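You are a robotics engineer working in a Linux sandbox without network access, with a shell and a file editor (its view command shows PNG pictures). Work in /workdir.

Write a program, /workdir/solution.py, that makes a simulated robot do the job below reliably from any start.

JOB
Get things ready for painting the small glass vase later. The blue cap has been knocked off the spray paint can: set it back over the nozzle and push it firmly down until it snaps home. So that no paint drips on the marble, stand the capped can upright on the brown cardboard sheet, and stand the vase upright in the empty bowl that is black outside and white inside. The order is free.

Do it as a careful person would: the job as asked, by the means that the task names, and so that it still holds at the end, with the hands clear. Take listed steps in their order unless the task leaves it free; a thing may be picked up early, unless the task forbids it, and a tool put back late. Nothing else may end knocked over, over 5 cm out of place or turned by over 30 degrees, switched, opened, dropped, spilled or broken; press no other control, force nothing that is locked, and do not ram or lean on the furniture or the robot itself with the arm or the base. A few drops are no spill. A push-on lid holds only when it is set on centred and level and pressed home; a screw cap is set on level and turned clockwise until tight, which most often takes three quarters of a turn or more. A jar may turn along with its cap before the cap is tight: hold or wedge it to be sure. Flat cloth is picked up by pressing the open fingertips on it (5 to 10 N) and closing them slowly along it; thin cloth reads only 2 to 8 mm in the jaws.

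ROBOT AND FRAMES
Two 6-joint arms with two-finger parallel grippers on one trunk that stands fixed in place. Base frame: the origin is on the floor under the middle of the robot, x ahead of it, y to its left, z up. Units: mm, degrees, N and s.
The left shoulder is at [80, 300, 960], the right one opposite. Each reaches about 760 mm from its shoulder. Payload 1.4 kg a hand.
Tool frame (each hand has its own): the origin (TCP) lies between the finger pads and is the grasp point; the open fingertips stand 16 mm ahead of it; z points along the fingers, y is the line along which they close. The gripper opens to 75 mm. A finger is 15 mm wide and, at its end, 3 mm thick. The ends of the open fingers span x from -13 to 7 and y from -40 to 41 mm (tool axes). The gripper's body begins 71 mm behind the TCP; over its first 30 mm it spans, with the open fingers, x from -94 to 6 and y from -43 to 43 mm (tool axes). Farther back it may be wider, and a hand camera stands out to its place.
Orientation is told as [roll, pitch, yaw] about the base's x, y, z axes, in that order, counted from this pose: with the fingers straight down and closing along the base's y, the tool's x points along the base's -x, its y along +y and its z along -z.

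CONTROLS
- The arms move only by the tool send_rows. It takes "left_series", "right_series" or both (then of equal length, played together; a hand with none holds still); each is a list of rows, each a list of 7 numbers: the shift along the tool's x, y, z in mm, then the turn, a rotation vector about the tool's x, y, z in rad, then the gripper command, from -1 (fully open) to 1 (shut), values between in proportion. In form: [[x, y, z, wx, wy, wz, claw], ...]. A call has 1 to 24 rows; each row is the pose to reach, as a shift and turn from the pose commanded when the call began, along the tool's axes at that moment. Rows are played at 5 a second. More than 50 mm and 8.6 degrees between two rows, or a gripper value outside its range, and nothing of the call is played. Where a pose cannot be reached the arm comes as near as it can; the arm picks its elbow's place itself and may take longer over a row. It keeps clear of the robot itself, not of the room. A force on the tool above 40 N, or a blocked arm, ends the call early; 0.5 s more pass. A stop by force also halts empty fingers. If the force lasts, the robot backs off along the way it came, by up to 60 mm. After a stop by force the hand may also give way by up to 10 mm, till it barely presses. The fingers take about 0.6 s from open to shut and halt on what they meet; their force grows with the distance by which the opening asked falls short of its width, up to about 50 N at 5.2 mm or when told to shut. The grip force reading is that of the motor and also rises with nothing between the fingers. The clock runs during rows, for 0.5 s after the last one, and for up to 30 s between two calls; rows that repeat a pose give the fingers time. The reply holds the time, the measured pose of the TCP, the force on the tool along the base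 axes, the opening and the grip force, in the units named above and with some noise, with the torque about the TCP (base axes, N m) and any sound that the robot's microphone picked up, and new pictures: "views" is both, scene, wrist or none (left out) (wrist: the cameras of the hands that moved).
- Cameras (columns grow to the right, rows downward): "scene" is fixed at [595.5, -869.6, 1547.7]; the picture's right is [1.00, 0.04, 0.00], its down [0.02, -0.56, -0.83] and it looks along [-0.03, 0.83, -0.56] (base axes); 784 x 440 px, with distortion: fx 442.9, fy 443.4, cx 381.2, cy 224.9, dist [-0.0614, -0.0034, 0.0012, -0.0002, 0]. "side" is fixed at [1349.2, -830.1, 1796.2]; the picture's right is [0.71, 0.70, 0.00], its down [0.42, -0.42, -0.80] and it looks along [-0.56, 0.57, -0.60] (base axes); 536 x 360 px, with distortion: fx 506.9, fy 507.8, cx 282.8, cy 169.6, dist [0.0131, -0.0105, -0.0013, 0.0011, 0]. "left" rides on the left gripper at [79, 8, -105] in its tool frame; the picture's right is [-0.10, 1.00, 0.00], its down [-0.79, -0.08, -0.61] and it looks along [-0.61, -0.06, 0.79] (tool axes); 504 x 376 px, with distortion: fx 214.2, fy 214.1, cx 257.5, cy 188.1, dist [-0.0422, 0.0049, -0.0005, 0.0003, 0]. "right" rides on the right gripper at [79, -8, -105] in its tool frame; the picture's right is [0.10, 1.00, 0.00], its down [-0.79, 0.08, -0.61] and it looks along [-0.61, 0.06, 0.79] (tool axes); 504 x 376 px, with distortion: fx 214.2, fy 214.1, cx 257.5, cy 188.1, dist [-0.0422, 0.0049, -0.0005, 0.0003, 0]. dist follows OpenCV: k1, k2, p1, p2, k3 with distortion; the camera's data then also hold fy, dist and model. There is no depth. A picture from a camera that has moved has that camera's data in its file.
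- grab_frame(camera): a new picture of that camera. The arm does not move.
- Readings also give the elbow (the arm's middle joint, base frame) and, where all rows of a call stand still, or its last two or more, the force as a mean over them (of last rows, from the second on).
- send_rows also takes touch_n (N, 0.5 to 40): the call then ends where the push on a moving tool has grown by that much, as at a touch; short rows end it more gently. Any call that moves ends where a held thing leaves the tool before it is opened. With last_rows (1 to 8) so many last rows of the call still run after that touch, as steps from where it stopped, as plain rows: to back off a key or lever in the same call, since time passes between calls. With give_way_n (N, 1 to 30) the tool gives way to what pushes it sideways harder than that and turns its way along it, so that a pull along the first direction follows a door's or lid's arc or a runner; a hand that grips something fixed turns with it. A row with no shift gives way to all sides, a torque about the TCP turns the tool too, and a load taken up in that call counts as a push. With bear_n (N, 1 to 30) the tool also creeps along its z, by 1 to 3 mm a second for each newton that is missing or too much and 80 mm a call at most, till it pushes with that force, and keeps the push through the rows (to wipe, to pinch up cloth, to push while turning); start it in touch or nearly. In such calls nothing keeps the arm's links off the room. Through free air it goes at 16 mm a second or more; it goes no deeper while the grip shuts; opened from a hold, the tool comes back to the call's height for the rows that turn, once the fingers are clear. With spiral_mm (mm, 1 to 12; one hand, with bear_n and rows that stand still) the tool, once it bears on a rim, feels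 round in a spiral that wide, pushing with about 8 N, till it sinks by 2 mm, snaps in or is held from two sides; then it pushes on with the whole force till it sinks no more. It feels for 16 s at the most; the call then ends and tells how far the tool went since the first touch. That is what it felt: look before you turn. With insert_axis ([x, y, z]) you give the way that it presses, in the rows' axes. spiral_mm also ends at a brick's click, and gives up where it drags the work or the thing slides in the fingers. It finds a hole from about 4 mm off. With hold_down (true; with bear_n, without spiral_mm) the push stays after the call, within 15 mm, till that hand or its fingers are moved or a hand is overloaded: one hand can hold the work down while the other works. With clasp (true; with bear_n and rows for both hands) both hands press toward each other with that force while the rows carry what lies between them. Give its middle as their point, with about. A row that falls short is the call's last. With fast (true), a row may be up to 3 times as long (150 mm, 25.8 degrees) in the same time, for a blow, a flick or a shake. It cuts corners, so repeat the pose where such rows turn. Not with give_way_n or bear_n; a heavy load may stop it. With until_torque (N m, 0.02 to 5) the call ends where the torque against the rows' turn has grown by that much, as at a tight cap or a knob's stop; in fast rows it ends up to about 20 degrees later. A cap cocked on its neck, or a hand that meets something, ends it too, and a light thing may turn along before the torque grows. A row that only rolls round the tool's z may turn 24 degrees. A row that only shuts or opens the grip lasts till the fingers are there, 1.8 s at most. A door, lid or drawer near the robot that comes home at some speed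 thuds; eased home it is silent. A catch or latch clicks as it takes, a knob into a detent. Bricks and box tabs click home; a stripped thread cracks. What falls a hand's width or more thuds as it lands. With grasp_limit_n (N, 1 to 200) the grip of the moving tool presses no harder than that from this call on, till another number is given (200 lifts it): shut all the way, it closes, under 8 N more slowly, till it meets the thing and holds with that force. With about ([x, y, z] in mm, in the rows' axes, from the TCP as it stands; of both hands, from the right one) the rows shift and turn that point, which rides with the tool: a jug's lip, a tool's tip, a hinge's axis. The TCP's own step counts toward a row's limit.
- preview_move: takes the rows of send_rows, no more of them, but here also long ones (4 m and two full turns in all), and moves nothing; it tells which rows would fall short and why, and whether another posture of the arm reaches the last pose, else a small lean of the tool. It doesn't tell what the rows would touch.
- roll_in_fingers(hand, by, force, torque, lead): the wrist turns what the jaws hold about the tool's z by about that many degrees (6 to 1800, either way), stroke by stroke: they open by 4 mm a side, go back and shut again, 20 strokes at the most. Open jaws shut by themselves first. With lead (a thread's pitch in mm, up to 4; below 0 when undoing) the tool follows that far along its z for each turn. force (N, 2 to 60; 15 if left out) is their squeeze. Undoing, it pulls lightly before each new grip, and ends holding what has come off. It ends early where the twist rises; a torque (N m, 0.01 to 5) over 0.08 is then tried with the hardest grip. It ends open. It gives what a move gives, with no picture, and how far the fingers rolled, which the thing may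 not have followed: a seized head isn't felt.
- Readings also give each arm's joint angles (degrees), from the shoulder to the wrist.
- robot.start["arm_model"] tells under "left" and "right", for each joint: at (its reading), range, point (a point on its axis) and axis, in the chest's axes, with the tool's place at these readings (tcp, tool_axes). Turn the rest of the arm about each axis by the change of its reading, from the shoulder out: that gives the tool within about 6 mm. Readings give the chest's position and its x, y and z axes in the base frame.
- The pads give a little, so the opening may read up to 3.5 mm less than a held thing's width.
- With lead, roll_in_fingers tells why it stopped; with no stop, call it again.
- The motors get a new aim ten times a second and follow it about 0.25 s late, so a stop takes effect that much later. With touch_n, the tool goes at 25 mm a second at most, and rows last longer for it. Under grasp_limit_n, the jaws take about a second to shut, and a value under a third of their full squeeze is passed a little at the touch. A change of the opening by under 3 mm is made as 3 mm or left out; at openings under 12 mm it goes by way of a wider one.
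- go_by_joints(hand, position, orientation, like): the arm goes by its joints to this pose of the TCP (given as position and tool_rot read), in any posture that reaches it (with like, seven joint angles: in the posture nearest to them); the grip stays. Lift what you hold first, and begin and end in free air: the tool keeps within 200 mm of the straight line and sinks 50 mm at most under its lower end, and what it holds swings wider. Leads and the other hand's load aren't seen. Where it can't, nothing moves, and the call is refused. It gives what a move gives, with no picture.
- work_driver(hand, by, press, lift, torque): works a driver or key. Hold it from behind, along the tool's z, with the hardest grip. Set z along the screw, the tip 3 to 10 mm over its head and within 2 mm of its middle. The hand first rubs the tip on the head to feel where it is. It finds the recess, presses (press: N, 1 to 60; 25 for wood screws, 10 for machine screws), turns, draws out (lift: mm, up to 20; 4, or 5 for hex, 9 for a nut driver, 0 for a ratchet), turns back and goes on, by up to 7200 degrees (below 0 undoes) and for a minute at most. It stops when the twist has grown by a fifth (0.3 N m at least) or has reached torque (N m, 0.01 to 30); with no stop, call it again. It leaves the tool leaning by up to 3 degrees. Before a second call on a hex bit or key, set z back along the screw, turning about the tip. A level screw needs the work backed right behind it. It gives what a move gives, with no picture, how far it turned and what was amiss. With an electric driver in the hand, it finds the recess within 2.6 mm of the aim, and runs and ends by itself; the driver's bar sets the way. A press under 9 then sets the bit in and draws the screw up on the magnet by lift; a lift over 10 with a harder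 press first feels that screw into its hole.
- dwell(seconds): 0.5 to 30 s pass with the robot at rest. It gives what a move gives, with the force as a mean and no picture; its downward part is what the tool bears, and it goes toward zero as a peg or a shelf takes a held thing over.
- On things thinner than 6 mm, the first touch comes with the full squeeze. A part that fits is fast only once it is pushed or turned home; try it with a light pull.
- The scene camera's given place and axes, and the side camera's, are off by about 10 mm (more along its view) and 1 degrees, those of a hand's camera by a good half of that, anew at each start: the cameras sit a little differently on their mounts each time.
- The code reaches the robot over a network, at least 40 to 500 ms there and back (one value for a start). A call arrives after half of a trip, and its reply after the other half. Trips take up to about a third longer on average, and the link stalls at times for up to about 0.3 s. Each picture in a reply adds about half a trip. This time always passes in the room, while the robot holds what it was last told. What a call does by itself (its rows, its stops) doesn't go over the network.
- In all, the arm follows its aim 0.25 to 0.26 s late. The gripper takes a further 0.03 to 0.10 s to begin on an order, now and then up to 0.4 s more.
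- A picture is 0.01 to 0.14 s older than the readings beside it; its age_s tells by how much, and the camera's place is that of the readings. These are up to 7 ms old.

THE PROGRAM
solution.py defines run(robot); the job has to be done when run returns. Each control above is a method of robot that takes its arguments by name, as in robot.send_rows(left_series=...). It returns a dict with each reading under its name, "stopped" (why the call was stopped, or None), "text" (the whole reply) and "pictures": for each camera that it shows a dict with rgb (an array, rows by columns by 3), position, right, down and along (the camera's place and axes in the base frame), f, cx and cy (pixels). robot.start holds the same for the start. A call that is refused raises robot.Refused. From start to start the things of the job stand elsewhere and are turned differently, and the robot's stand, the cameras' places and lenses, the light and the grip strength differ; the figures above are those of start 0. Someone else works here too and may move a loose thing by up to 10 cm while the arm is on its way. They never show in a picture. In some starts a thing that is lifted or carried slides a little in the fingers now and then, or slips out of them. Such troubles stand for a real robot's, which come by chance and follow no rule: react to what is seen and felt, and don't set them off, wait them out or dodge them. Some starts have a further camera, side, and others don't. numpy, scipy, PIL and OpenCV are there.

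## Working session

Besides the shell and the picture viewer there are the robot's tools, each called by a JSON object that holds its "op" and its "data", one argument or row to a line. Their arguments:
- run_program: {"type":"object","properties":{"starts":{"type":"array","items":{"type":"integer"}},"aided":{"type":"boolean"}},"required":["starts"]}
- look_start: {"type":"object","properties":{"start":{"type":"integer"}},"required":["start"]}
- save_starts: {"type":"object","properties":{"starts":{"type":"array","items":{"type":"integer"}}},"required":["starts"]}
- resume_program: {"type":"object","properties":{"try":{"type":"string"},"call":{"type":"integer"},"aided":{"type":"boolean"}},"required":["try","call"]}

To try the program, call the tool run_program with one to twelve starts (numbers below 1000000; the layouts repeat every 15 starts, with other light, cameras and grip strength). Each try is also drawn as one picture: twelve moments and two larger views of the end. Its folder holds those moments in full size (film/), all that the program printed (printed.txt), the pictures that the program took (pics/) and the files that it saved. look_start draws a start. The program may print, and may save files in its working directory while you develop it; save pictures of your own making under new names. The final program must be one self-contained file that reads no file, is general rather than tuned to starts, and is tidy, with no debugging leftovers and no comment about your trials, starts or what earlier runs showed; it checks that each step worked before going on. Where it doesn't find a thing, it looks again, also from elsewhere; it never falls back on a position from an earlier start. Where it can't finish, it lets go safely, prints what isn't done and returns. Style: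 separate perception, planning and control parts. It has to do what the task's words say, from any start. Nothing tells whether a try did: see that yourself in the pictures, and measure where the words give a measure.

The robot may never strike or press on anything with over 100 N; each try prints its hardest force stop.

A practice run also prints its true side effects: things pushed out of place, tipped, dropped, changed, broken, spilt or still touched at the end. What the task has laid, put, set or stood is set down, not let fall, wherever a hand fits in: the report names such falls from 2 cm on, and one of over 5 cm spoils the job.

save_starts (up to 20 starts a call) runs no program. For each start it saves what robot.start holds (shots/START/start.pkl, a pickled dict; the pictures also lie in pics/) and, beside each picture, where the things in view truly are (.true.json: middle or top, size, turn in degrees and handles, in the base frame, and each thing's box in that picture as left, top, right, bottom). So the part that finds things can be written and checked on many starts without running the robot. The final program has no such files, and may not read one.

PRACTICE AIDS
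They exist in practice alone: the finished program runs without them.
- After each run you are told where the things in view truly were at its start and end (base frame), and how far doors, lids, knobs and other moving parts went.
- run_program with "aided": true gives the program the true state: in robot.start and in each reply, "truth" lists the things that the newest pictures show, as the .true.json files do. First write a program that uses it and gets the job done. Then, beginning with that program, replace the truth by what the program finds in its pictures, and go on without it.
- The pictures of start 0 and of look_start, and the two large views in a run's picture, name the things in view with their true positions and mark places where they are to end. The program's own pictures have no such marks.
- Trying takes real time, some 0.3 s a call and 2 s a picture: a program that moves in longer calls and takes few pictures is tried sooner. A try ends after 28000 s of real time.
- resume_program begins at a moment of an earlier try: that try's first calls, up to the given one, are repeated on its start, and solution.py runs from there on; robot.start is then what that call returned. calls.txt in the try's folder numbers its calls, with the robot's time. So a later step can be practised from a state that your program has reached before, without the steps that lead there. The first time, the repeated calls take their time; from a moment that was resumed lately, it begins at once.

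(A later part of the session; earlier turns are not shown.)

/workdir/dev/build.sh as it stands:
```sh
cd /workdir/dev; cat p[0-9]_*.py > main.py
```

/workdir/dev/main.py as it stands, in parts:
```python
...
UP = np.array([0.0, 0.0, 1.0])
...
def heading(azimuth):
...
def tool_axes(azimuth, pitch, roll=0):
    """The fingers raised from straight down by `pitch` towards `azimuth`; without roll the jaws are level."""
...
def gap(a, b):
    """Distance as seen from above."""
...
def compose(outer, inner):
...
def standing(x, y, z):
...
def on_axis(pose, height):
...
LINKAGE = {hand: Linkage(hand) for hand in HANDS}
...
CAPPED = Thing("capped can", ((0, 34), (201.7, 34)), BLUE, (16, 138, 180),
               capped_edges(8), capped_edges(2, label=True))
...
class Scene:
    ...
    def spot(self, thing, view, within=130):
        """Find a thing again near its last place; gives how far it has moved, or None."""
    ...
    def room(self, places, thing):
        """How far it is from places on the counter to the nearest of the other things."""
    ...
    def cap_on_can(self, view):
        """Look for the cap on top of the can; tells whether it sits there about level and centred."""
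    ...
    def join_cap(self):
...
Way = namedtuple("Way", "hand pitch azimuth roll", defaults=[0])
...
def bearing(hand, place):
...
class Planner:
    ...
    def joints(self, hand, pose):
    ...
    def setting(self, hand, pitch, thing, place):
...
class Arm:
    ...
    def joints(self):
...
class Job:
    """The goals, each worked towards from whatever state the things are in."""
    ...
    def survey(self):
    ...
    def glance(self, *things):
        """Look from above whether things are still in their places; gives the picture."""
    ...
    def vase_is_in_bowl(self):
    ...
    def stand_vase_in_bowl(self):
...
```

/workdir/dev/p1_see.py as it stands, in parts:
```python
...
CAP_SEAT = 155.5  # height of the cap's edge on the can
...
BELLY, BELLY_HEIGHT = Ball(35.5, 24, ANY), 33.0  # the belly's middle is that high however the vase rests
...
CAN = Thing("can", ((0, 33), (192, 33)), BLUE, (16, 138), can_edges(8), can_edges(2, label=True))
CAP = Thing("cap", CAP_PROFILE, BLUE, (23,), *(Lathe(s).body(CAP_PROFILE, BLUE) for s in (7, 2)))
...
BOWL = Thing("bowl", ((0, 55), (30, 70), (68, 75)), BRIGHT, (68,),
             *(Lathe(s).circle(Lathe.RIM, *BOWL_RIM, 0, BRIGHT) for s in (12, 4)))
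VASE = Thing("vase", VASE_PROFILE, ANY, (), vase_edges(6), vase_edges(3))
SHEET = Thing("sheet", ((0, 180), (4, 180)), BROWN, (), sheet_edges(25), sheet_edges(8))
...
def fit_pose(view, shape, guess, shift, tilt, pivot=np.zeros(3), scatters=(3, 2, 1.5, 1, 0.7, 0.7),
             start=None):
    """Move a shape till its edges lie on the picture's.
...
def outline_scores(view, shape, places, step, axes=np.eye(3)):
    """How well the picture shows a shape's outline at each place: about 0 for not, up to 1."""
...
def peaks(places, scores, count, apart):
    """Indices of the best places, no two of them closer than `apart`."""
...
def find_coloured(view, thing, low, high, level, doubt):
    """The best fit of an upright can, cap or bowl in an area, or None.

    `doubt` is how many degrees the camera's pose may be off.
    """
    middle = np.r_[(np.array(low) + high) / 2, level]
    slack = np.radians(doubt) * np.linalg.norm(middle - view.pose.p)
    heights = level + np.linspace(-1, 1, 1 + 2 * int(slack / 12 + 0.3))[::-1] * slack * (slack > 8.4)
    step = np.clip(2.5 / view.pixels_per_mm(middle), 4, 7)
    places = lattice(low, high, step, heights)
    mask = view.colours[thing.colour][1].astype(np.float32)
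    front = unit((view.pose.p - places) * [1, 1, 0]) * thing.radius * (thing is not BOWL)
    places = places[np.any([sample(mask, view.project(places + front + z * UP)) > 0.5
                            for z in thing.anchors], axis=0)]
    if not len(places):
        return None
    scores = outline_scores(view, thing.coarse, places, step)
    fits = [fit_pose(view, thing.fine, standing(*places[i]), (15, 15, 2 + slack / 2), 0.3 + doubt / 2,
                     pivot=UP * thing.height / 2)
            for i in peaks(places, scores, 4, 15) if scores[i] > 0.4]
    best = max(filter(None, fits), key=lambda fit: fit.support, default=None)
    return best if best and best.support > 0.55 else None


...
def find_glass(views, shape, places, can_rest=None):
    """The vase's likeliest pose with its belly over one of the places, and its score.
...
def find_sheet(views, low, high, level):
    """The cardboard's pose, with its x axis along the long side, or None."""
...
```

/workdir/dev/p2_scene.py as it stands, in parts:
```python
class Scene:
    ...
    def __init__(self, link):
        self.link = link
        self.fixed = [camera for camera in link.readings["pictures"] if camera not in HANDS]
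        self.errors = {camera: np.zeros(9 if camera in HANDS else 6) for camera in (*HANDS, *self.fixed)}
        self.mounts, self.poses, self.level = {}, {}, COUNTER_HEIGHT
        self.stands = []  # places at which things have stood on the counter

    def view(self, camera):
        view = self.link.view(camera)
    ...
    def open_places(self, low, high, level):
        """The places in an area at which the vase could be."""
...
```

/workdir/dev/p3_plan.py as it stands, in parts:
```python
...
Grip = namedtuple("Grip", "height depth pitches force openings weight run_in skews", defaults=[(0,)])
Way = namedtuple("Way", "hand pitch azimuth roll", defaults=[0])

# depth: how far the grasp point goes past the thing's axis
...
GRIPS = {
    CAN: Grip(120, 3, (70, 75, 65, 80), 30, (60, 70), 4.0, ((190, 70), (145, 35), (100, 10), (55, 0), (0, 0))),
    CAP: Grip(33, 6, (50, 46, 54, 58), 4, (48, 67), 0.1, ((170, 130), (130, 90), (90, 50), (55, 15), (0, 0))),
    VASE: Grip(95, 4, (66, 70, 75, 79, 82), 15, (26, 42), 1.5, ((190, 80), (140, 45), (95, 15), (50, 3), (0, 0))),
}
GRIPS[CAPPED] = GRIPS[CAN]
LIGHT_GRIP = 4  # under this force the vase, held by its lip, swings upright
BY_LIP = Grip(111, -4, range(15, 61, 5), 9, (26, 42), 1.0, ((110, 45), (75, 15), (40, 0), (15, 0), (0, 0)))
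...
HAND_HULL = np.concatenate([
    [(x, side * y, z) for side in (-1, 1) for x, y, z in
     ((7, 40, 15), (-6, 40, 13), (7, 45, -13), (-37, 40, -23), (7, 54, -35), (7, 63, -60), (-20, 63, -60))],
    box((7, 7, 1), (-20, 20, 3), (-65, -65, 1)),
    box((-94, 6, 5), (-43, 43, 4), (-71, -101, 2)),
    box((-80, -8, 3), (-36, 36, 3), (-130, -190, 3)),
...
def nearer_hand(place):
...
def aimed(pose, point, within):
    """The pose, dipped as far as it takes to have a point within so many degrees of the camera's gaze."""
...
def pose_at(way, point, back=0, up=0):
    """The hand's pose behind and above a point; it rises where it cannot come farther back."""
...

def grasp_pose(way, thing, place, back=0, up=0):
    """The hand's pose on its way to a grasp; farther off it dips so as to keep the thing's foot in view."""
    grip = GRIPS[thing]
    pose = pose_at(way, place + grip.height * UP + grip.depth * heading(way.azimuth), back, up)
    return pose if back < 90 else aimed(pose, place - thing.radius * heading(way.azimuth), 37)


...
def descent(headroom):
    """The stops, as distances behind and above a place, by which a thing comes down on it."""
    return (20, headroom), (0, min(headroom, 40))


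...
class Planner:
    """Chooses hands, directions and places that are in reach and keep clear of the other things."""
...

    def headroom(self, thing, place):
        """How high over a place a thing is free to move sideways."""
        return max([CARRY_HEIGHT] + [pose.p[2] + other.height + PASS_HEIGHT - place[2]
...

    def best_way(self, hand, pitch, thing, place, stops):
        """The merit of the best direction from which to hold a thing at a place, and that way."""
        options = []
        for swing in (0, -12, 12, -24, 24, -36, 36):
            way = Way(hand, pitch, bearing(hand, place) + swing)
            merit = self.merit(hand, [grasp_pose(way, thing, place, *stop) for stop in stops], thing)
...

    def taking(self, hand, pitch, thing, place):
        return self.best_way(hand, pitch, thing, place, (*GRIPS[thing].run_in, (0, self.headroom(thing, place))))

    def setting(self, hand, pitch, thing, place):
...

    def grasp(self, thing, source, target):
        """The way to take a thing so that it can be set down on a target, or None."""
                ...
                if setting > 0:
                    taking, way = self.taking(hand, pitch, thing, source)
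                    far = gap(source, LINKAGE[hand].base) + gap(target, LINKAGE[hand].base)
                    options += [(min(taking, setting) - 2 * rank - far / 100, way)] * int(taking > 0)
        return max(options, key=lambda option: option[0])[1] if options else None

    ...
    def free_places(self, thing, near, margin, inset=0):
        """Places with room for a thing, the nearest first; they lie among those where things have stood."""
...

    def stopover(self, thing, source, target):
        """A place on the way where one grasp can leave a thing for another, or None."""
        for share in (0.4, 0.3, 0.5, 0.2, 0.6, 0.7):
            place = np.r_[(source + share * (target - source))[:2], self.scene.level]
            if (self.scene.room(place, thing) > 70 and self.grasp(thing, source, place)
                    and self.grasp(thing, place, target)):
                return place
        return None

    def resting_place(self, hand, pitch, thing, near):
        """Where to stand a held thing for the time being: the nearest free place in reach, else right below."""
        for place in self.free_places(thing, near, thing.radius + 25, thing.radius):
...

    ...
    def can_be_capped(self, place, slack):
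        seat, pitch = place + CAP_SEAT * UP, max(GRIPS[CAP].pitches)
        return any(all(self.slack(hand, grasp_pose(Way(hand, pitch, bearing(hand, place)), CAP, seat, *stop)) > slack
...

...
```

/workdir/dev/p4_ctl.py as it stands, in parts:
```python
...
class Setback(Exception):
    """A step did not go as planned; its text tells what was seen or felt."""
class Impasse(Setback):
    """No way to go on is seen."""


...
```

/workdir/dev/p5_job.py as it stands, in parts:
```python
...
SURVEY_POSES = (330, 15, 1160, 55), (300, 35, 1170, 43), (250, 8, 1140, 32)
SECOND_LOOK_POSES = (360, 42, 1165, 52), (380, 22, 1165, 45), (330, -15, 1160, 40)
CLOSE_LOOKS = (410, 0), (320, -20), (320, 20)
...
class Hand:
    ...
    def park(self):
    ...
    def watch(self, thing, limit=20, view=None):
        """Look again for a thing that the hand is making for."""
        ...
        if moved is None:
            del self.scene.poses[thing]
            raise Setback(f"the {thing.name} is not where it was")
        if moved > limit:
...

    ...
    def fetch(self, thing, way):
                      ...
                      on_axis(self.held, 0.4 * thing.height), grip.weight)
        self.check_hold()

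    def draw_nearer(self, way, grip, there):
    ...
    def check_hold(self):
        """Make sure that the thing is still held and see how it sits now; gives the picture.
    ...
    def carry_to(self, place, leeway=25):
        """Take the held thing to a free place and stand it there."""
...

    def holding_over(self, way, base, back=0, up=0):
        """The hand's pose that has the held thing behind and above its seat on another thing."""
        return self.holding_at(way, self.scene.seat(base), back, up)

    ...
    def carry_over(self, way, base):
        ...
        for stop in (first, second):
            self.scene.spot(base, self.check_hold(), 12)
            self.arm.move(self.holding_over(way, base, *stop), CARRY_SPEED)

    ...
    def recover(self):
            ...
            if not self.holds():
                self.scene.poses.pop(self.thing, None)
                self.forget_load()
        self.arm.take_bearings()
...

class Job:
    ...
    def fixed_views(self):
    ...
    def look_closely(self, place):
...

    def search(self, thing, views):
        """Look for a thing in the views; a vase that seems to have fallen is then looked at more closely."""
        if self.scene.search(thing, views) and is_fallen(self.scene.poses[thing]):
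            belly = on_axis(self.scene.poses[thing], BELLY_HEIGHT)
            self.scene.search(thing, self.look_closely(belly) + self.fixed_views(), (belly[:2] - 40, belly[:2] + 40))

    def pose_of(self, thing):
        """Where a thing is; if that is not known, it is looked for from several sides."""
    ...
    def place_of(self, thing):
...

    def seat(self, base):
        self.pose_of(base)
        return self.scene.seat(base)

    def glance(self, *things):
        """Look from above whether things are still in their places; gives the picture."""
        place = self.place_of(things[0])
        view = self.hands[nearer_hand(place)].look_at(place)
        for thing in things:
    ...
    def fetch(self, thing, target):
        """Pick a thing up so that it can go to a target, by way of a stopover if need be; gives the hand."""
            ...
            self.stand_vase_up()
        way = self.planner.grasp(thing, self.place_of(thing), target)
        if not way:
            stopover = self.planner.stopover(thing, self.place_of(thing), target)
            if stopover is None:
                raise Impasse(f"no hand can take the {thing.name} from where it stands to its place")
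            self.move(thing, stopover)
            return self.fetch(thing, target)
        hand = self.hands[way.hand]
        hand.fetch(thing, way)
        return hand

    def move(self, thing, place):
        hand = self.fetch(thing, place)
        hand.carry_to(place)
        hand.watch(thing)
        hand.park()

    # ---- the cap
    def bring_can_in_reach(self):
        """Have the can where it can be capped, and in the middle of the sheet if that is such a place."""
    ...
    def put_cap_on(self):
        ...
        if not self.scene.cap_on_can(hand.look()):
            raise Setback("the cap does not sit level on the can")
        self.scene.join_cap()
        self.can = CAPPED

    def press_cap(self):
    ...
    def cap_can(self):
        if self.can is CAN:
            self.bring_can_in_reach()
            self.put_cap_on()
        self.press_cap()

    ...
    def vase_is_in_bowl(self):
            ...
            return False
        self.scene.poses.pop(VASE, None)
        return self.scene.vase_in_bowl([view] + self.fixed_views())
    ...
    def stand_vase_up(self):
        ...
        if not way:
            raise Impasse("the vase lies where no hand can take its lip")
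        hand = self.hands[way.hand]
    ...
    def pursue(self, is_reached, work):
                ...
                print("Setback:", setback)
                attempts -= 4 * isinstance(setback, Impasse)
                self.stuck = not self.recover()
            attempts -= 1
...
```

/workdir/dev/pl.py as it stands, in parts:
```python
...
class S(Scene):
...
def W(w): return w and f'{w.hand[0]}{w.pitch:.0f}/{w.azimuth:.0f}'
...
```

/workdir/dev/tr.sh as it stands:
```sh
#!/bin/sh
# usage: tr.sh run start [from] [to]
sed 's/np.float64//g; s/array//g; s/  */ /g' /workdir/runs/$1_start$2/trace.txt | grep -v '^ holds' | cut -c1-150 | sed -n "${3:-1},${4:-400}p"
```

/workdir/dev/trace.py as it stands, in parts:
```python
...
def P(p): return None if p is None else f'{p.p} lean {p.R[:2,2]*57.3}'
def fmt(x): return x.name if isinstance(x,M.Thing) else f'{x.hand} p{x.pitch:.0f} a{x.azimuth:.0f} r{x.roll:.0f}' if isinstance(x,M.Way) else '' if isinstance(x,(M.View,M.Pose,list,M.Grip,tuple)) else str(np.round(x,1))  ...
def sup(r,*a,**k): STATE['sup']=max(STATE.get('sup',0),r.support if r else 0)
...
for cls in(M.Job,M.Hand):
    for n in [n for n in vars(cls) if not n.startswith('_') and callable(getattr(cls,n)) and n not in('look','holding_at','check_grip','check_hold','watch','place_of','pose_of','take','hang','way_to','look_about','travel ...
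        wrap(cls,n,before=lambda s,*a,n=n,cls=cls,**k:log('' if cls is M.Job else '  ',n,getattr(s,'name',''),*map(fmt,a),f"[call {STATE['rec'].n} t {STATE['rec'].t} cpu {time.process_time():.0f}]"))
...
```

```bash
cd /workdir/dev; python3 - <<'E'
def sub(f,a,b,n=1):
    s=open(f).read(); assert s.count(a)==n,(f,a,s.count(a)); open(f,'w').write(s.replace(a,b))
f='p1_see.py'
sub(f,'''    if not len(places):
        return None
    scores = outline_scores(view, thing.coarse, places, step)
    fits = [fit_pose(view, thing.fine, standing(*places[i]), (15, 15, 2 + slack / 2), 0.3 + doubt / 2,
                     pivot=UP * thing.height / 2)
            for i in peaks(places, scores, 4, 15) if scores[i] > 0.4]
''','''    guesses = [middle]
    if len(places):
        scores = outline_scores(view, thing.coarse, places, step)
        guesses += [places[i] for i in peaks(places, scores, 4, 15) if scores[i] > 0.4]
    fits = [fit_pose(view, thing.fine, standing(*guess), (15, 15, 2 + slack / 2), 0.3 + doubt / 2,
                     pivot=UP * thing.height / 2) for guess in guesses]
''')
f='p2_scene.py'
sub(f,'''        self.stands = []  # places at which things have stood on the counter
''','''        self.stands = []  # places at which things have stood on the counter
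        self.lost = {}  # the places near which things were last lost from sight or from the hand
''')
s=open(f).read(); a=s.index('    def search(self'); b=s.index('        else:\n            group')
s=s[:a]+'''    def lose(self, thing):
        if thing in self.poses:
            self.lost[thing] = self.poses.pop(thing).p

    def search(self, thing, views, within=320):
        """Look for a thing all over the counter; tells whether it was found.

        The vase, once it has been lost, may have fallen; it is then looked for `within` mm of that place.
        """
        area = self.AREA
        if thing is SHEET:
            pose = find_sheet(views, *area, self.level)
        elif thing is VASE:
            if VASE in self.lost:
                area = np.clip(self.lost[VASE][:2] + [[-within], [within]], *area)
            pose, score = find_glass(views, VASE.fine, self.open_places(*area, self.level),
                                     self.can_rest if VASE in self.lost else None)
            pose = pose if score > 0.3 else None
'''+s[b:]
open(f,'w').write(s)
f='p5_job.py'
sub(f,'''            del self.scene.poses[thing]
            raise''','''            self.scene.lose(thing)
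            raise''')
sub(f,'''                self.scene.poses.pop(self.thing, None)
''','''                self.scene.poses[self.thing] = compose(self.arm.pose, self.held)
                self.scene.lose(self.thing)
''')
sub(f,'''                del self.scene.poses[thing]
''','''                self.scene.lose(thing)
''')
sub(f,'self.scene.poses.pop(VASE, None)','self.scene.lose(VASE)')
sub(f,'''            belly = on_axis(self.scene.poses[thing], BELLY_HEIGHT)
            self.scene.search(thing, self.look_closely(belly) + self.fixed_views(), (belly[:2] - 40, belly[:2] + 40))
''','''            belly = on_axis(self.scene.poses[thing], BELLY_HEIGHT)
            self.scene.lose(thing)
            self.scene.search(thing, self.look_closely(belly) + self.fixed_views(), 75)
''')
sub(f,"SECOND_LOOK_POSES = (360, 42, 1165, 52), (380, 22, 1165, 45), (330, -15, 1160, 40)","SECOND_LOOK_POSES = (360, 42, 1165, 52), (280, 28, 1150, 31), (330, -15, 1160, 40)")
f='p3_plan.py'
sub(f,'(70, 75, 65, 80), 30','(70, 75, 65, 80, 84, 88), 30')
sub(f,'(50, 46, 54, 58), 4','(50, 46, 54, 58, 61), 4')
sub(f,'(66, 70, 75, 79, 82), 15','(66, 70, 75, 79, 82, 86), 15')
sub(f,'''def grasp_pose(way, thing, place, back=0, up=0):
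    """The hand's pose on its way to a grasp; farther off it dips so as to keep the thing's foot in view."""
    grip = GRIPS[thing]
    pose = pose_at(way, place + grip.height * UP + grip.depth * heading(way.azimuth), back, up)
''','''def extra_height(thing, pitch):
    """How much higher than usual a standing thing is gripped, for the hand's camera to stay off the counter."""
    return max(0, 10 - (HAND_HULL @ tool_axes(0, pitch)[2]).min() - GRIPS[thing].height)


def grasp_pose(way, thing, place, back=0, up=0):
    """The hand's pose on its way to a grasp; farther off it dips so as to keep the thing's foot in view."""
    grip = GRIPS[thing]
    point = place + (grip.height + extra_height(thing, way.pitch)) * UP + grip.depth * heading(way.azimuth)
    pose = pose_at(way, point, back, up)
''')
sub(f,'return (20, headroom), (0, min(headroom, 40))','return (25, headroom), (6, min(headroom, 40))')
sub(f,'(*GRIPS[thing].run_in, (0, self.headroom(thing, place)))','(*GRIPS[thing].run_in, (12, self.headroom(thing, place)))')
sub(f,'''                    options += [(min(taking, setting) - 2 * rank - far / 100, way)] * int(taking > 0)
''','''                    cost = 2 * rank + far / 100 + 3 * extra_height(thing, pitch)
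                    options += [(min(taking, setting) - cost, way)] * int(taking > 0)
''')
sub(f,'seat, pitch = place + CAP_SEAT * UP, max(GRIPS[CAP].pitches)','seat, pitch = place + CAP_SEAT * UP, 58')
E
sh build.sh; python3 pl.py; cat > rt.py <<'E'
from pl import *
s=S(3); P=Planner(s)
for thing,other in((CAN,None),(CAP,None),(VASE,None),(VASE,'bowl')):
    for az in (0,25):
        r=620; last=None
        while r<800:
            s=S(3); P=Planner(s); s.poses={}; base=LINKAGE['right'].base*[1,1,0]+910*UP
            p=base+r*heading(az); near=base+480*heading(az-25)
            if other: s.poses[BOWL]=standing(*p); w=P.grasp(thing,near,p+8*UP)
            else: w=P.grasp(thing,p,near)
            if not w or w.hand!='right': break
            if not last or last!=w.pitch: print(r,W(w),end='; ')
            last=w.pitch; r+=3
        print('->',thing.name,other,az,r-3)
E
python3 rt.py
```

```text
0 spot [-40.  -3.] off 0.80 inplace False can r75/17 cap r58/39 press r58/-5 mid r70/-5 vase l82/-28 set 20 look 31 31
1 spot [-30.   0.] off 0.60 inplace r50/-7 can r70/23 cap r58/29 press r58/-5 mid r70/-5 vase l75/-27 set 20 look 31 28
2 spot [0. 0.] off 0.00 inplace False can r70/18 cap r58/29 press r58/-8 mid r70/-8 vase l66/-14 set 19 look 31 23
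3 spot [-90.  20.] off 1.80 inplace False can r70/13 cap r58/22 press r61/-8 mid r70/-8 vase l79/-22 set 20 look 31 31
4 spot [0. 0.] off 0.00 inplace r50/34 can r70/17 cap r50/34 press r55/-5 mid r70/-5 vase l66/-24 set 19 look 17 15
5 spot [-30.   0.] off 0.60 inplace None can r70/23 cap r58/29 press r58/-5 mid r70/-5 vase l66/-13 set 19 look 31 28
6 spot [0. 0.] off 0.00 inplace r50/7 can r70/21 cap r54/31 press r58/-5 mid r70/-5 vase l66/-23 set 19 look 20 23
7 spot [-100.   -3.] off 2.00 inplace None can r70/25 cap r58/31 press r58/-2 mid r70/-2 vase l66/-10 set 19 look 31 31
8 spot [-30.  20.] off 0.62 inplace None can r70/21 cap r58/27 press r61/-3 mid r70/-3 vase l79/-10 set 20 look 31 28
9 spot [0. 0.] off 0.00 inplace False can r70/16 cap r50/29 press r58/-9 mid r70/-9 vase l70/-27 set 19 look 31 20
10 spot [-30.   0.] off 0.60 inplace False can r70/17 cap r58/29 press r58/-5 mid r70/-5 vase l75/-13 set 20 look 31 28
11 spot [0. 0.] off 0.00 inplace False can r70/33 cap r50/50 press r52/10 mid r70/10 vase l66/-11 set 19 look 17 6
12 spot [0. 0.] off 0.00 inplace False can r70/23 cap r50/34 press r55/-5 mid r70/-5 vase l66/-36 set 19 look 28 15
13 spot [-110.    0.] off 2.20 inplace False can r70/15 cap r58/27 press r58/-6 mid r70/-6 vase l70/-19 set 19 look 31 31
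14 spot [0. 0.] off 0.00 inplace False can r70/24 cap r50/36 press r58/-2 mid r70/-2 vase l66/-39 set 19 look 31 20
620 r70/0; 686 r75/0; 707 r80/0; 722 r84/0; -> can None 0 734
620 r70/25; 686 r75/25; 707 r80/25; 722 r84/25; -> can None 25 734
620 r50/0; 641 r54/0; 656 r58/0; 683 r61/0; -> cap None 0 689
620 r50/25; 641 r54/25; 656 r58/25; 683 r61/25; -> cap None 25 689
620 r66/0; 680 r70/0; 695 r75/0; 713 r79/0; 728 r82/0; 743 r86/0; -> vase None 0 749
620 r66/25; 680 r70/25; 695 r75/25; 713 r79/25; 728 r82/25; 743 r86/25; -> vase None 25 749
620 r66/-25; 665 r70/-25; 683 r75/-25; 701 r79/-25; 713 r82/-25; 734 r86/-37; -> vase bowl 0 740
620 r66/0; 665 r70/0; 683 r75/0; 701 r79/0; 713 r82/0; 734 r86/-12; -> vase bowl 25 740
```

```bash
cd /workdir/dev; python3 - <<'E'
from pl import *
s=S(3); P=Planner(s); s.poses={}; base=LINKAGE['right'].base*[1,1,0]+910*UP
for pitch in (84,88):
  p=base+740*heading(0); w=Way('right',pitch,0)
  print(pitch,[P.joints('right',grasp_pose(w,CAN,p,*st))[1:4].round().tolist() for st in (*GRIPS[CAN].run_in,(12,28))])
  print(P.setting('right',pitch,CAN,base+480*heading(-25))[0],[P.joints('right',grasp_pose(w,CAN,base+480*heading(0),*st))[1:4].round().tolist() for st in ((25,28),(0,0),(80,10))])
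E
cat > z2.py <<'E'
import sys; sys.path.insert(0,'/workdir/dev')
import importlib.util
spec=importlib.util.spec_from_file_location('tw','/workdir/dev/trace.py'); T=importlib.util.module_from_spec(spec); spec.loader.exec_module(T)
M=T.M
from main import *
def go(robot):
    job=M.Job(robot); job.survey(); sc=job.scene
    seat=sc.seat
    for off in (12,18,24,30):
        sc.seat=lambda base:seat(base)-off*heading(bearing('left',seat(base)))
        try:
            if off==12: job.glance(BOWL)
            job.stand_vase_in_bowl(); sc.seat=seat
            ok=job.vase_is_in_bowl(); t=robot.truth
            print(off,ok,np.array(t['bud vase']['centre'])-t['cereal bowl']['centre'],t['bud vase']['tilt'],t['cereal bowl']['centre'])
            if not ok: break
        except Setback as e: print(off,e); break
M.run=go
run=T.run
E
cp z2.py ../solution.py
```

```text
84 [[26.0, 60.0, 37.0], [35.0, 57.0, 30.0], [55.0, 25.0, 44.0], [45.0, 70.0, -19.0], [64.0, 34.0, -2.0], [59.0, 38.0, -1.0]]
17.931432028057824 [[-6.0, 132.0, -30.0], [2.0, 131.0, -37.0], [-18.0, 146.0, -32.0]]
88 [[26.0, 60.0, 37.0], [35.0, 57.0, 30.0], [55.0, 25.0, 44.0], [45.0, 74.0, -27.0], [62.0, 43.0, -13.0], [57.0, 46.0, -11.0]]
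16.4 [[-6.0, 136.0, -38.0], [3.0, 134.0, -46.0], [-17.0, 149.0, -40.0]]
```

{"op": "run_program", "data": {
  "starts": [0,3],
  "aided": true
}}

```text
start 0: the program ran to its end; ended at 181 s after 102 calls; force stops 0; side effects: none; picture: runs/035_start0/film.png
truly, at the start (base frame, mm): spray paint can middle [724.0, -92.0, 998.0], turned 108.0 degrees; spray card top [655.0, -349.0, 913.0], turned -175.0 degrees; bud vase middle [530.0, 47.0, 968.0], turned 87.0 degrees; cereal bowl middle [770.0, 229.0, 944.0], turned 3.0 degrees; scrap cardboard sheet middle [655.0, -349.0, 912.0], turned -175.0 degrees; lid middle [620.0, -20.0, 933.0], turned -90.0 degrees; left pot cupboard door middle [552.0, 381.0, 484.0], turned to 0.0 degrees (shut 0.0, open 108.0); spray button middle [724.0, -92.0, 1096.0], slid to -0.0 (shut 0.0, open 3.0)
truly, at the end (base frame, mm): spray paint can middle [724.0, -92.0, 998.0], turned 108.0 degrees; spray card top [655.0, -349.0, 913.0], turned -175.0 degrees; bud vase middle [761.0, 221.0, 976.0], turned 111.0 degrees; cereal bowl middle [770.0, 229.0, 944.0], turned 3.0 degrees; clay plant pot middle [880.0, 400.0, 969.0], turned -90.0 degrees; lid middle [620.0, -20.0, 933.0], turned -90.0 degrees; spray button middle [724.0, -92.0, 1096.0], slid to -0.0 (shut 0.0, open 3.0); plant saucer middle [1030.0, 50.0, 924.0], turned -90.0 degrees; scrap cardboard sheet middle [655.0, -349.0, 912.0], turned -175.0 degrees
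truly, parts that move: left pot cupboard door turns from 0 (shut) to 108 (open) degrees: 0 at the start, 0 to 0 on the way, 0 at the end; spray button slides from 0 (shut) to 3 (open) mm: -0 at the start, -0 to -0 on the way, -0 at the end
12 True [-9. -8. 32.] 0 [770.0, 229.0, 944.0]
18 the vase is not where it was

start 3: the program ran to its end; ended at 163 s after 91 calls; force stops 0; side effects: none; picture: runs/035_start3/film.png
truly, at the start (base frame, mm): spray paint can middle [624.0, -171.0, 998.0], turned -75.0 degrees; spray card top [702.0, -400.0, 913.0], turned -3.0 degrees; bud vase middle [564.0, 101.0, 968.0], turned -87.0 degrees; cereal bowl middle [723.0, 60.0, 944.0], turned -90.0 degrees; scrap cardboard sheet middle [702.0, -400.0, 912.0], turned -3.0 degrees; lid middle [620.0, -70.0, 933.0], turned -90.0 degrees; spray button middle [624.0, -171.0, 1096.0], slid to -0.0 (shut 0.0, open 3.0); left pot cupboard door middle [552.0, 331.0, 484.0], turned to 0.0 degrees (shut 0.0, open 108.0)
truly, at the end (base frame, mm): spray paint can middle [624.0, -171.0, 998.0], turned -75.0 degrees; spray card top [702.0, -400.0, 913.0], turned -3.0 degrees; bud vase middle [717.0, 51.0, 976.0], turned -85.0 degrees; cereal bowl middle [723.0, 60.0, 944.0], turned -90.0 degrees; lid middle [620.0, -70.0, 933.0], turned -90.0 degrees; spray button middle [624.0, -171.0, 1096.0], slid to -0.0 (shut 0.0, open 3.0); clay plant pot middle [880.0, 350.0, 969.0], turned -90.0 degrees; scrap cardboard sheet middle [702.0, -400.0, 912.0], turned -3.0 degrees
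truly, parts that move: spray button slides from 0 (shut) to 3 (open) mm: -0 at the start, -0 to -0 on the way, -0 at the end; left pot cupboard door turns from 0 (shut) to 108 (open) degrees: 0 at the start, 0 to 0 on the way, 0 at the end
12 True [-6. -9. 32.] 0 [723.0, 60.0, 944.0]
18 the vase is not where it was
```

```bash
cd /workdir/dev; python3 - <<'E'
def sub(f,a,b,n=1):
    s=open(f).read(); assert s.count(a)==n,(f,a,s.count(a)); open(f,'w').write(s.replace(a,b))
f='p3_plan.py'
sub(f,'''    pose = pose_at(way, point, back, up)
    return pose if back < 90 else aimed(pose, place - thing.radius * heading(way.azimuth), 37)
''','''    if back < 90:
        return pose_at(way, point, back, up)
    pose = pose_at(way, point, max(back, gap(point, LINKAGE[way.hand].base) - 610), up)
    return aimed(pose, place - thing.radius * heading(way.azimuth), 37)
''')
sub('z2.py','for off in (12,18,24,30):','for off in [{530:20,564:26,596:32}[int(robot.truth["bud vase"]["centre"][0])]]:')
sub('z2.py','if off==12: job.glance(BOWL)','job.glance(BOWL)')
E
sh build.sh; python3 rt.py; cp z2.py ../solution.py
```

```text
620 r70/0; 686 r75/0; 707 r80/0; 722 r84/0; 734 r88/0; -> can None 0 749
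620 r70/25; 686 r75/25; 707 r80/25; 722 r84/25; 734 r88/25; -> can None 25 749
620 r50/0; 641 r54/0; 656 r58/0; 683 r61/0; -> cap None 0 689
620 r50/25; 641 r54/25; 656 r58/25; 683 r61/25; -> cap None 25 689
620 r66/0; 680 r70/0; 695 r75/0; 713 r79/0; 728 r82/0; 743 r86/0; -> vase None 0 749
620 r66/25; 680 r70/25; 695 r75/25; 713 r79/25; 728 r82/25; 743 r86/25; -> vase None 25 749
620 r66/-25; 665 r70/-25; 683 r75/-25; 701 r79/-25; 713 r82/-25; 734 r86/-37; -> vase bowl 0 740
620 r66/0; 665 r70/0; 683 r75/0; 701 r79/0; 713 r82/0; 734 r86/-12; -> vase bowl 25 740
```

{"op": "run_program", "data": {
  "starts": [0,3,8],
  "aided": true
}}

```text
start 0: the program ran to its end; ended at 154 s after 86 calls; force stops 0; side effects: none; picture: runs/036_start0/film.png
truly, at the start (base frame, mm): spray paint can middle [724.0, -92.0, 998.0], turned 108.0 degrees; spray card top [655.0, -349.0, 913.0], turned -175.0 degrees; bud vase middle [530.0, 47.0, 968.0], turned 87.0 degrees; cereal bowl middle [770.0, 229.0, 944.0], turned 3.0 degrees; scrap cardboard sheet middle [655.0, -349.0, 912.0], turned -175.0 degrees; lid middle [620.0, -20.0, 933.0], turned -90.0 degrees; left pot cupboard door middle [552.0, 381.0, 484.0], turned to 0.0 degrees (shut 0.0, open 108.0); spray button middle [724.0, -92.0, 1096.0], slid to -0.0 (shut 0.0, open 3.0)
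truly, at the end (base frame, mm): spray paint can middle [724.0, -92.0, 998.0], turned 108.0 degrees; spray card top [655.0, -349.0, 913.0], turned -175.0 degrees; bud vase middle [764.0, 219.0, 976.0], turned 111.0 degrees; cereal bowl middle [770.0, 229.0, 944.0], turned 3.0 degrees; scrap cardboard sheet middle [655.0, -349.0, 912.0], turned -175.0 degrees; spray button middle [724.0, -92.0, 1096.0], slid to -0.0 (shut 0.0, open 3.0)
truly, parts that move: left pot cupboard door turns from 0 (shut) to 108 (open) degrees: 0 at the start, 0 to 0 on the way, 0 at the end; spray button slides from 0 (shut) to 3 (open) mm: -0 at the start, -0 to -0 on the way, -0 at the end
20 True [ -6. -10.  32.] 0 [770.0, 229.0, 944.0]

start 3: the program ran to its end; ended at 128 s after 69 calls; force stops 0; side effects: bud vase is still touched; picture: runs/036_start3/film.png
truly, at the start (base frame, mm): spray paint can middle [624.0, -171.0, 998.0], turned -75.0 degrees; spray card top [702.0, -400.0, 913.0], turned -3.0 degrees; bud vase middle [564.0, 101.0, 968.0], turned -87.0 degrees; cereal bowl middle [723.0, 60.0, 944.0], turned -90.0 degrees; scrap cardboard sheet middle [702.0, -400.0, 912.0], turned -3.0 degrees; lid middle [620.0, -70.0, 933.0], turned -90.0 degrees; spray button middle [624.0, -171.0, 1096.0], slid to -0.0 (shut 0.0, open 3.0); left pot cupboard door middle [552.0, 331.0, 484.0], turned to 0.0 degrees (shut 0.0, open 108.0)
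truly, at the end (base frame, mm): spray paint can middle [624.0, -171.0, 998.0], turned -75.0 degrees; spray card top [702.0, -400.0, 913.0], turned -3.0 degrees; bud vase middle [705.0, 55.0, 1026.0], turned -85.0 degrees; cereal bowl middle [723.0, 60.0, 944.0], turned -90.0 degrees; lid middle [620.0, -70.0, 933.0], turned -90.0 degrees; spray button middle [624.0, -171.0, 1096.0], slid to -0.0 (shut 0.0, open 3.0); clay plant pot middle [880.0, 350.0, 969.0], turned -90.0 degrees; plant saucer middle [1030.0, 0.0, 924.0], turned -90.0 degrees; scrap cardboard sheet middle [702.0, -400.0, 912.0], turned -3.0 degrees
truly, parts that move: spray button slides from 0 (shut) to 3 (open) mm: -0 at the start, -0 to -0 on the way, -0 at the end; left pot cupboard door turns from 0 (shut) to 108 (open) degrees: 0 at the start, 0 to 0 on the way, 0 at the end
26 the bowl is 20 mm from where it was

start 8: the program ran to its end; ended at 169 s after 88 calls; force stops 0; side effects: none; picture: runs/036_start8/film.png
truly, at the start (base frame, mm): spray paint can middle [550.0, -112.0, 998.0], turned 153.0 degrees; spray card top [648.0, -348.0, 913.0], turned 178.0 degrees; bud vase middle [596.0, 207.0, 968.0], turned 88.0 degrees; cereal bowl middle [751.0, 143.0, 944.0], turned 123.0 degrees; scrap cardboard sheet middle [648.0, -348.0, 912.0], turned 178.0 degrees; spray button middle [550.0, -112.0, 1096.0], slid to -0.0 (shut 0.0, open 3.0); lid middle [620.0, -20.0, 933.0], turned -90.0 degrees; left pot cupboard door middle [552.0, 381.0, 484.0], turned to 0.0 degrees (shut 0.0, open 108.0)
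truly, at the end (base frame, mm): spray paint can middle [550.0, -112.0, 998.0], turned 153.0 degrees; spray card top [648.0, -348.0, 913.0], turned 178.0 degrees; bud vase middle [742.0, 145.0, 976.0], turned 86.0 degrees; cereal bowl middle [751.0, 143.0, 944.0], turned 123.0 degrees; spray button middle [550.0, -112.0, 1096.0], slid to -0.0 (shut 0.0, open 3.0); scrap cardboard sheet middle [648.0, -348.0, 912.0], turned 178.0 degrees; lid middle [620.0, -20.0, 933.0], turned -90.0 degrees
truly, parts that move: spray button slides from 0 (shut) to 3 (open) mm: -0 at the start, -0 to -0 on the way, -0 at the end; left pot cupboard door turns from 0 (shut) to 108 (open) degrees: 0 at the start, 0 to 0 on the way, 0 at the end
32 True [-9.  2. 32.] 0 [751.0, 143.0, 944.0]
```

```bash
cd /workdir/dev; for s in 3 0 8; do sh tr.sh 036 $s | grep -i 'bowl\|in_hand\|push\|released' | cut -c1-130; echo; done
```

```text
 glance bowl [call 32 t 37.0 cpu 50]
 v8 le sight bowl 0.91 [722.4 62.6 909. ] T 723,60,910 /0 
 stand_vase_in_bowl [call 36 t 72.0 cpu 50]
 v14 in_hand vase sup 0.62 [572.3 107.1 943.3] lean [-0.8 0.3] [0. 0. 0.] o 38.0 T 566,101,940 /1
 carry_beside left bowl [call 57 t 105.5 cpu 63]
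 confirm bowl <main.Hand object at [call 58 t 111.2 cpu 63]
 v15 sc sight bowl 1.00 [722.3 66.5 906.4] T 723,60,910 /0 
 carry_over left left p75 a-20 r0 bowl [call 59 t 111.2 cpu 63]
 v16 in_hand vase sup 0.61 [644.4 189.3 995.7] lean [-0.5 -0. ] [0. 0. 0.] o 38.0 T 639,182,992 /1
 v16 le sight bowl 0.60 [737.4 52.2 909.4] T 723,60,910 /0 
 v17 in_hand vase sup 0.63 [ 689.6 69.7 1002.9] lean [-1.2 0.1] [0. 0. 0.] o 38.0 T 684,63,998 /1
 v17 le sight bowl 0.48 None T 723,60,910 /0 
 confirm bowl <main.Hand object at [call 68 t 128.0 cpu 69]
 v18 sc sight bowl 0.86 [722. 65.8 906.7] T 723,60,910 /0 
PRINT 26 the bowl is 20 mm from where it was
END can: T 624,-171,910 /0; cap: T 620,-70,910 /0; bowl: T 723,60,910 /0; vase: T 705,55,966 /2; sheet: T 702,-400,910 /0; cpu 70

 glance bowl [call 32 t 38.5 cpu 52]
 v8 le sight bowl 1.00 [771.9 230.5 907. ] T 770,229,910 /0 
 stand_vase_in_bowl [call 36 t 72.5 cpu 52]
 v14 in_hand vase sup 0.61 [535.5 56. 942.6] lean [ 0.1 -0.1] [0. 0. 0.] o 38.1 T 530,47,937 /0
 carry_beside left bowl [call 59 t 108.7 cpu 64]
 confirm bowl <main.Hand object at [call 60 t 115.0 cpu 64]
 v15 sc sight bowl 1.00 [768.9 233.7 906.7] T 770,229,910 /0 
 carry_over left left p79 a-6 r0 bowl [call 61 t 115.0 cpu 65]
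 v16 in_hand vase sup 0.59 [651.6 148.9 989.1] lean [ 0.2 -0.1] [0. 0. 0.] o 37.5 T 645,137,983 /2
 v16 le sight bowl 0.10 None T 770,229,910 /0 
 v17 in_hand vase sup 0.63 [725.8 234. 992.5] lean [-0.2 0.1] [0. 0. 0.] o 37.5 T 720,221,986 /2
 v17 le sight bowl 0.07 None T 770,229,910 /0 
 confirm bowl <main.Hand object at [call 69 t 131.1 cpu 71]
 v18 sc sight bowl 0.96 [768.9 233.5 906.6] T 770,229,910 /0 
 push 1.5 [-1.4 0.5 -3.5]
 push 0.0 [0.1 0.4 0.3]
 released can: T 724,-92,910 /0; cap: T 620,-20,910 /0; vase: T 764,219,918 /0;
 vase_is_in_bowl [call 80 t 149.6 cpu 71]
 glance bowl [call 80 t 149.6 cpu 71]
 v19 le sight bowl 1.00 [771.6 230.7 906.6] T 770,229,910 /0 
 vase_in_bowl True rival 0.44 [761.6 223.7 914.6] T 764,219,918 /0
END can: T 724,-92,910 /0; cap: T 620,-20,910 /0; bowl: T 770,229,910 /0; vase: T 764,219,918 /0; sheet: T 655,-349,910 /0; cpu 75

 glance bowl [call 32 t 42.4 cpu 49]
 v8 le sight bowl 0.93 [751.9 139. 911.2] T 751,143,910 /0 
 stand_vase_in_bowl [call 36 t 77.7 cpu 49]
 v14 in_hand vase sup 0.68 [605.3 211. 944.8] lean [-0.4 0.1] [0. 0. 0.] o 37.4 T 598,207,940 /0
 carry_beside left bowl [call 58 t 116.1 cpu 62]
 confirm bowl <main.Hand object at [call 59 t 121.6 cpu 62]
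 v15 sc sight bowl 1.00 [747.3 140.8 911.1] T 751,143,910 /0 
 carry_over left left p70 a-13 r0 bowl [call 60 t 121.6 cpu 62]
 v16 in_hand vase sup 0.63 [652.8 256.2 995.3] lean [0. 0.1] [0. 0. 0.] o 37.4 T 647,251,990 /0
 v16 le sight bowl 0.61 [768.7 133.2 909.5] T 751,143,910 /0 
 v17 in_hand vase sup 0.63 [713.2 146.7 999.1] lean [-0.5 0.1] [0. 0. 0.] o 37.4 T 708,143,993 /0
 v17 le sight bowl 0.70 [756.2 146. 915.7] T 751,143,910 /0 
 confirm bowl <main.Hand object at [call 69 t 140.2 cpu 69]
 v18 sc sight bowl 0.88 [747.7 141. 912.1] T 751,143,910 /0 
 push 1.5 [-2.1 -0.6 -8. ]
 push 1.5 [ 0.3 -1.1 -1. ]
 push 0.0 [0.3 0.7 0.3]
 released can: T 550,-112,910 /0; cap: T 620,-20,910 /0; vase: T 742,145,918 /0;
 vase_is_in_bowl [call 82 t 163.6 cpu 69]
 glance bowl [call 82 t 163.6 cpu 69]
 v19 le sight bowl 0.99 [750.8 139.3 911.5] T 751,143,910 /0 
 vase_in_bowl True rival 0.36 [738.8 144.3 919.5] T 742,145,918 /0
END can: T 550,-112,910 /0; cap: T 620,-20,910 /0; bowl: T 751,143,910 /0; vase: T 742,145,918 /0; sheet: T 648,-348,910 /0; cpu 7
```

```bash
cd /workdir/dev; python3 - <<'E'
def sub(f,a,b,n=1):
    s=open(f).read(); assert s.count(a)==n,(f,a,s.count(a)); open(f,'w').write(s.replace(a,b))
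f='p5_job.py'
sub(f,'''            self.scene.spot(base, self.check_hold(), 12)
            self.arm.move(self.holding_over''','''            self.check_hold()
            self.arm.move(self.holding_over''')
sub(f,'self.scene.seat(base)','self.planner.seat(base)',4)
sub(f,'''        way = self.planner.grasp(thing, self.place_of(thing), target)
        if not way:
            stopover = self.planner.stopover(thing, self.place_of(thing), target)
            if stopover is None:
                raise Impasse(f"no hand can take the {thing.name} from where it stands to its place")
            self.move(thing, stopover)
            return self.fetch(thing, target)
        hand = self.hands[way.hand]
        hand.fetch(thing, way)
        return hand

    def move(self, thing, place):
        hand = self.fetch(thing, place)
        hand.carry_to(place)
        hand.watch(thing)
        hand.park()
''','''        way = self.planner.grasp(thing, self.place_of(thing), target)
        if not way:
            way, stopover = self.planner.stopover(thing, self.place_of(thing), target)
            if not way:
                raise Impasse(f"no hand can take the {thing.name} from where it stands to its place", thing)
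            self.hands[way.hand].fetch(thing, way)
            self.hands[way.hand].deliver(stopover)
            return self.fetch(thing, target)
        self.hands[way.hand].fetch(thing, way)
        return self.hands[way.hand]

    def move(self, thing, place):
        self.fetch(thing, place).deliver(place)
''')
sub(f,'''    def holding_over(self''','''    def deliver(self, place):
        """Stand the held thing on a free place, see that it stands there and withdraw."""
        thing = self.thing
        self.carry_to(place)
        self.watch(thing)
        self.park()

    def holding_over(self''')
sub(f,'''            raise Setback("the cap does not sit level on the can")
        self.scene.join_cap()
        self.can = CAPPED
''','''            raise Setback("the cap does not sit level on the can")
''')
sub(f,'''            self.bring_can_in_reach()
            self.put_cap_on()
        self.press_cap()''','''            if CAP in self.scene.poses or not self.scene.cap_on_can(self.glance(CAN)):
                self.bring_can_in_reach()
                self.put_cap_on()
            self.scene.join_cap()
            self.can = CAPPED
        self.press_cap()''')
sub(f,'raise Impasse("the vase lies where no hand can take its lip")','raise Impasse("the vase lies where no hand can take its lip", VASE)')
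sub(f,'''                attempts -= 4 * isinstance(setback, Impasse)
''','''                if isinstance(setback, Impasse):
                    attempts -= 4
                    self.scene.lose(setback.thing)
''')
sub('p4_ctl.py','''    """No way to go on is seen."""
''','''    """No way to go on is seen, unless `thing` turns out to be elsewhere than it is thought to be."""

    def __init__(self, text, thing=None):
        super().__init__(text)
        self.thing = thing
''')
f='p3_plan.py'
sub(f,'''Way = namedtuple("Way", "hand pitch azimuth roll", defaults=[0])
''','''Way = namedtuple("Way", "hand pitch azimuth roll short", defaults=[0, 0])  # short: of the grip's usual depth
''')
sub(f,'''    point = place + (grip.height + extra_height(thing, way.pitch)) * UP + grip.depth * heading(way.azimuth)
''','''    height, depth = grip.height + extra_height(thing, way.pitch), grip.depth - way.short
    point = place + height * UP + depth * heading(way.azimuth)
''')
sub(f,'''    def best_way(self, hand, pitch, thing, place, stops):''','''    def best_way(self, hand, pitch, thing, place, stops, short=0):''')
sub(f,'way = Way(hand, pitch, bearing(hand, place) + swing)','way = Way(hand, pitch, bearing(hand, place) + swing, short=short)')
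sub(f,'''    def taking(self, hand, pitch, thing, place):
        return self.best_way(hand, pitch, thing, place, (*GRIPS[thing].run_in, (12, self.headroom(thing, place))))
''','''    def taking(self, hand, pitch, thing, place, short):
        stops = *GRIPS[thing].run_in, (12, self.headroom(thing, place))
        return self.best_way(hand, pitch, thing, place, stops, short)
''')
sub(f,'def grasp(self, thing, source, target):','def grasp(self, thing, source, target, short=0):')
sub(f,'self.taking(hand, pitch, thing, source)','self.taking(hand, pitch, thing, source, short)')
s=open(f).read(); a=s.index('    def stopover('); b=s.index('    def resting_place(')
s=s[:a]+'''    def stopover(self, thing, source, target):
        """A way to take a thing, with the very fingertips if need be, and a place to leave it for a better grasp."""
        places = [np.r_[(source + share * (target - source))[:2], self.scene.level] for share in (0.4, 0.25, 0.55, 0.7)]
        places += list(self.free_places(thing, source, 70, 40)[:60:10])
        places = [place for place in places if self.scene.room(place, thing) > 70 and self.grasp(thing, place, target)]
        for short, place in product(np.linspace(0, SHORTEST[thing], 3), places):
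            if way := self.grasp(thing, source, place, short):
                return way, place
        return None, None

'''+s[b:]
open(f,'w').write(s)
sub(f,'''LIGHT_GRIP = 4 ''','''SHORTEST = {CAN: 10, CAPPED: 10, CAP: 26, VASE: 8}  # by how much a grasp may fall short of its depth
LEEWAY = {CAN: 0, BOWL: 16, SHEET: 35}  # how far off the middle of these a thing may be set down
LIGHT_GRIP = 4 ''')
sub(f,'''    def headroom(self''','''    def seat(self, base):
        """Where to set a thing on the can, in the bowl or on the sheet: in the middle, unless that is very far."""
        middle = self.scene.seat(base)
        hand = nearer_hand(middle)
        short = np.clip(gap(middle, LINKAGE[hand].base) - 715, 0, LEEWAY[base])
        return middle - short * heading(bearing(hand, middle))

    def headroom(self''')
sub(f,'seat, pitch = place + CAP_SEAT * UP, 58','seat, pitch = place + CAP_SEAT * UP, GRIPS[CAP].pitches[-2]')
E
sed -i "s/'has_surveyed','holding_over'/'has_surveyed','deliver','holding_over'/; s/r{x.roll:.0f}'/r{x.roll:.0f} s{x.short:.0f}'/" trace.py
sh build.sh; python3 - <<'E'
import sys,time; sys.path.insert(0,'/workdir/dev')
from pl import *
for r in (690,700,712,720):
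    s=S(3); P=Planner(s); s.poses[CAN]=standing(620,-363,913); p=LINKAGE['right'].base*[1,1,0]+910*UP+r*heading(8); s.poses[CAP]=standing(*p); t=time.time()
    print(r,P.stopover(CAP,p,P.seat(CAN)),'%.1f s'%(time.time()-t))
E
```

```text
690 (Way(hand='right', pitch=61, azimuth=np.float64(8.0), roll=0, short=np.float64(0.0)), array([ 694., -268.,  910.])) 2.3 s
700 (Way(hand='right', pitch=61, azimuth=np.float64(8.0), roll=0, short=np.float64(13.0)), array([ 700., -267.,  910.])) 4.4 s
712 (Way(hand='right', pitch=61, azimuth=np.float64(8.0), roll=0, short=np.float64(26.0)), array([ 707., -266.,  910.])) 7.2 s
720 (None, None) 6.5 s
```

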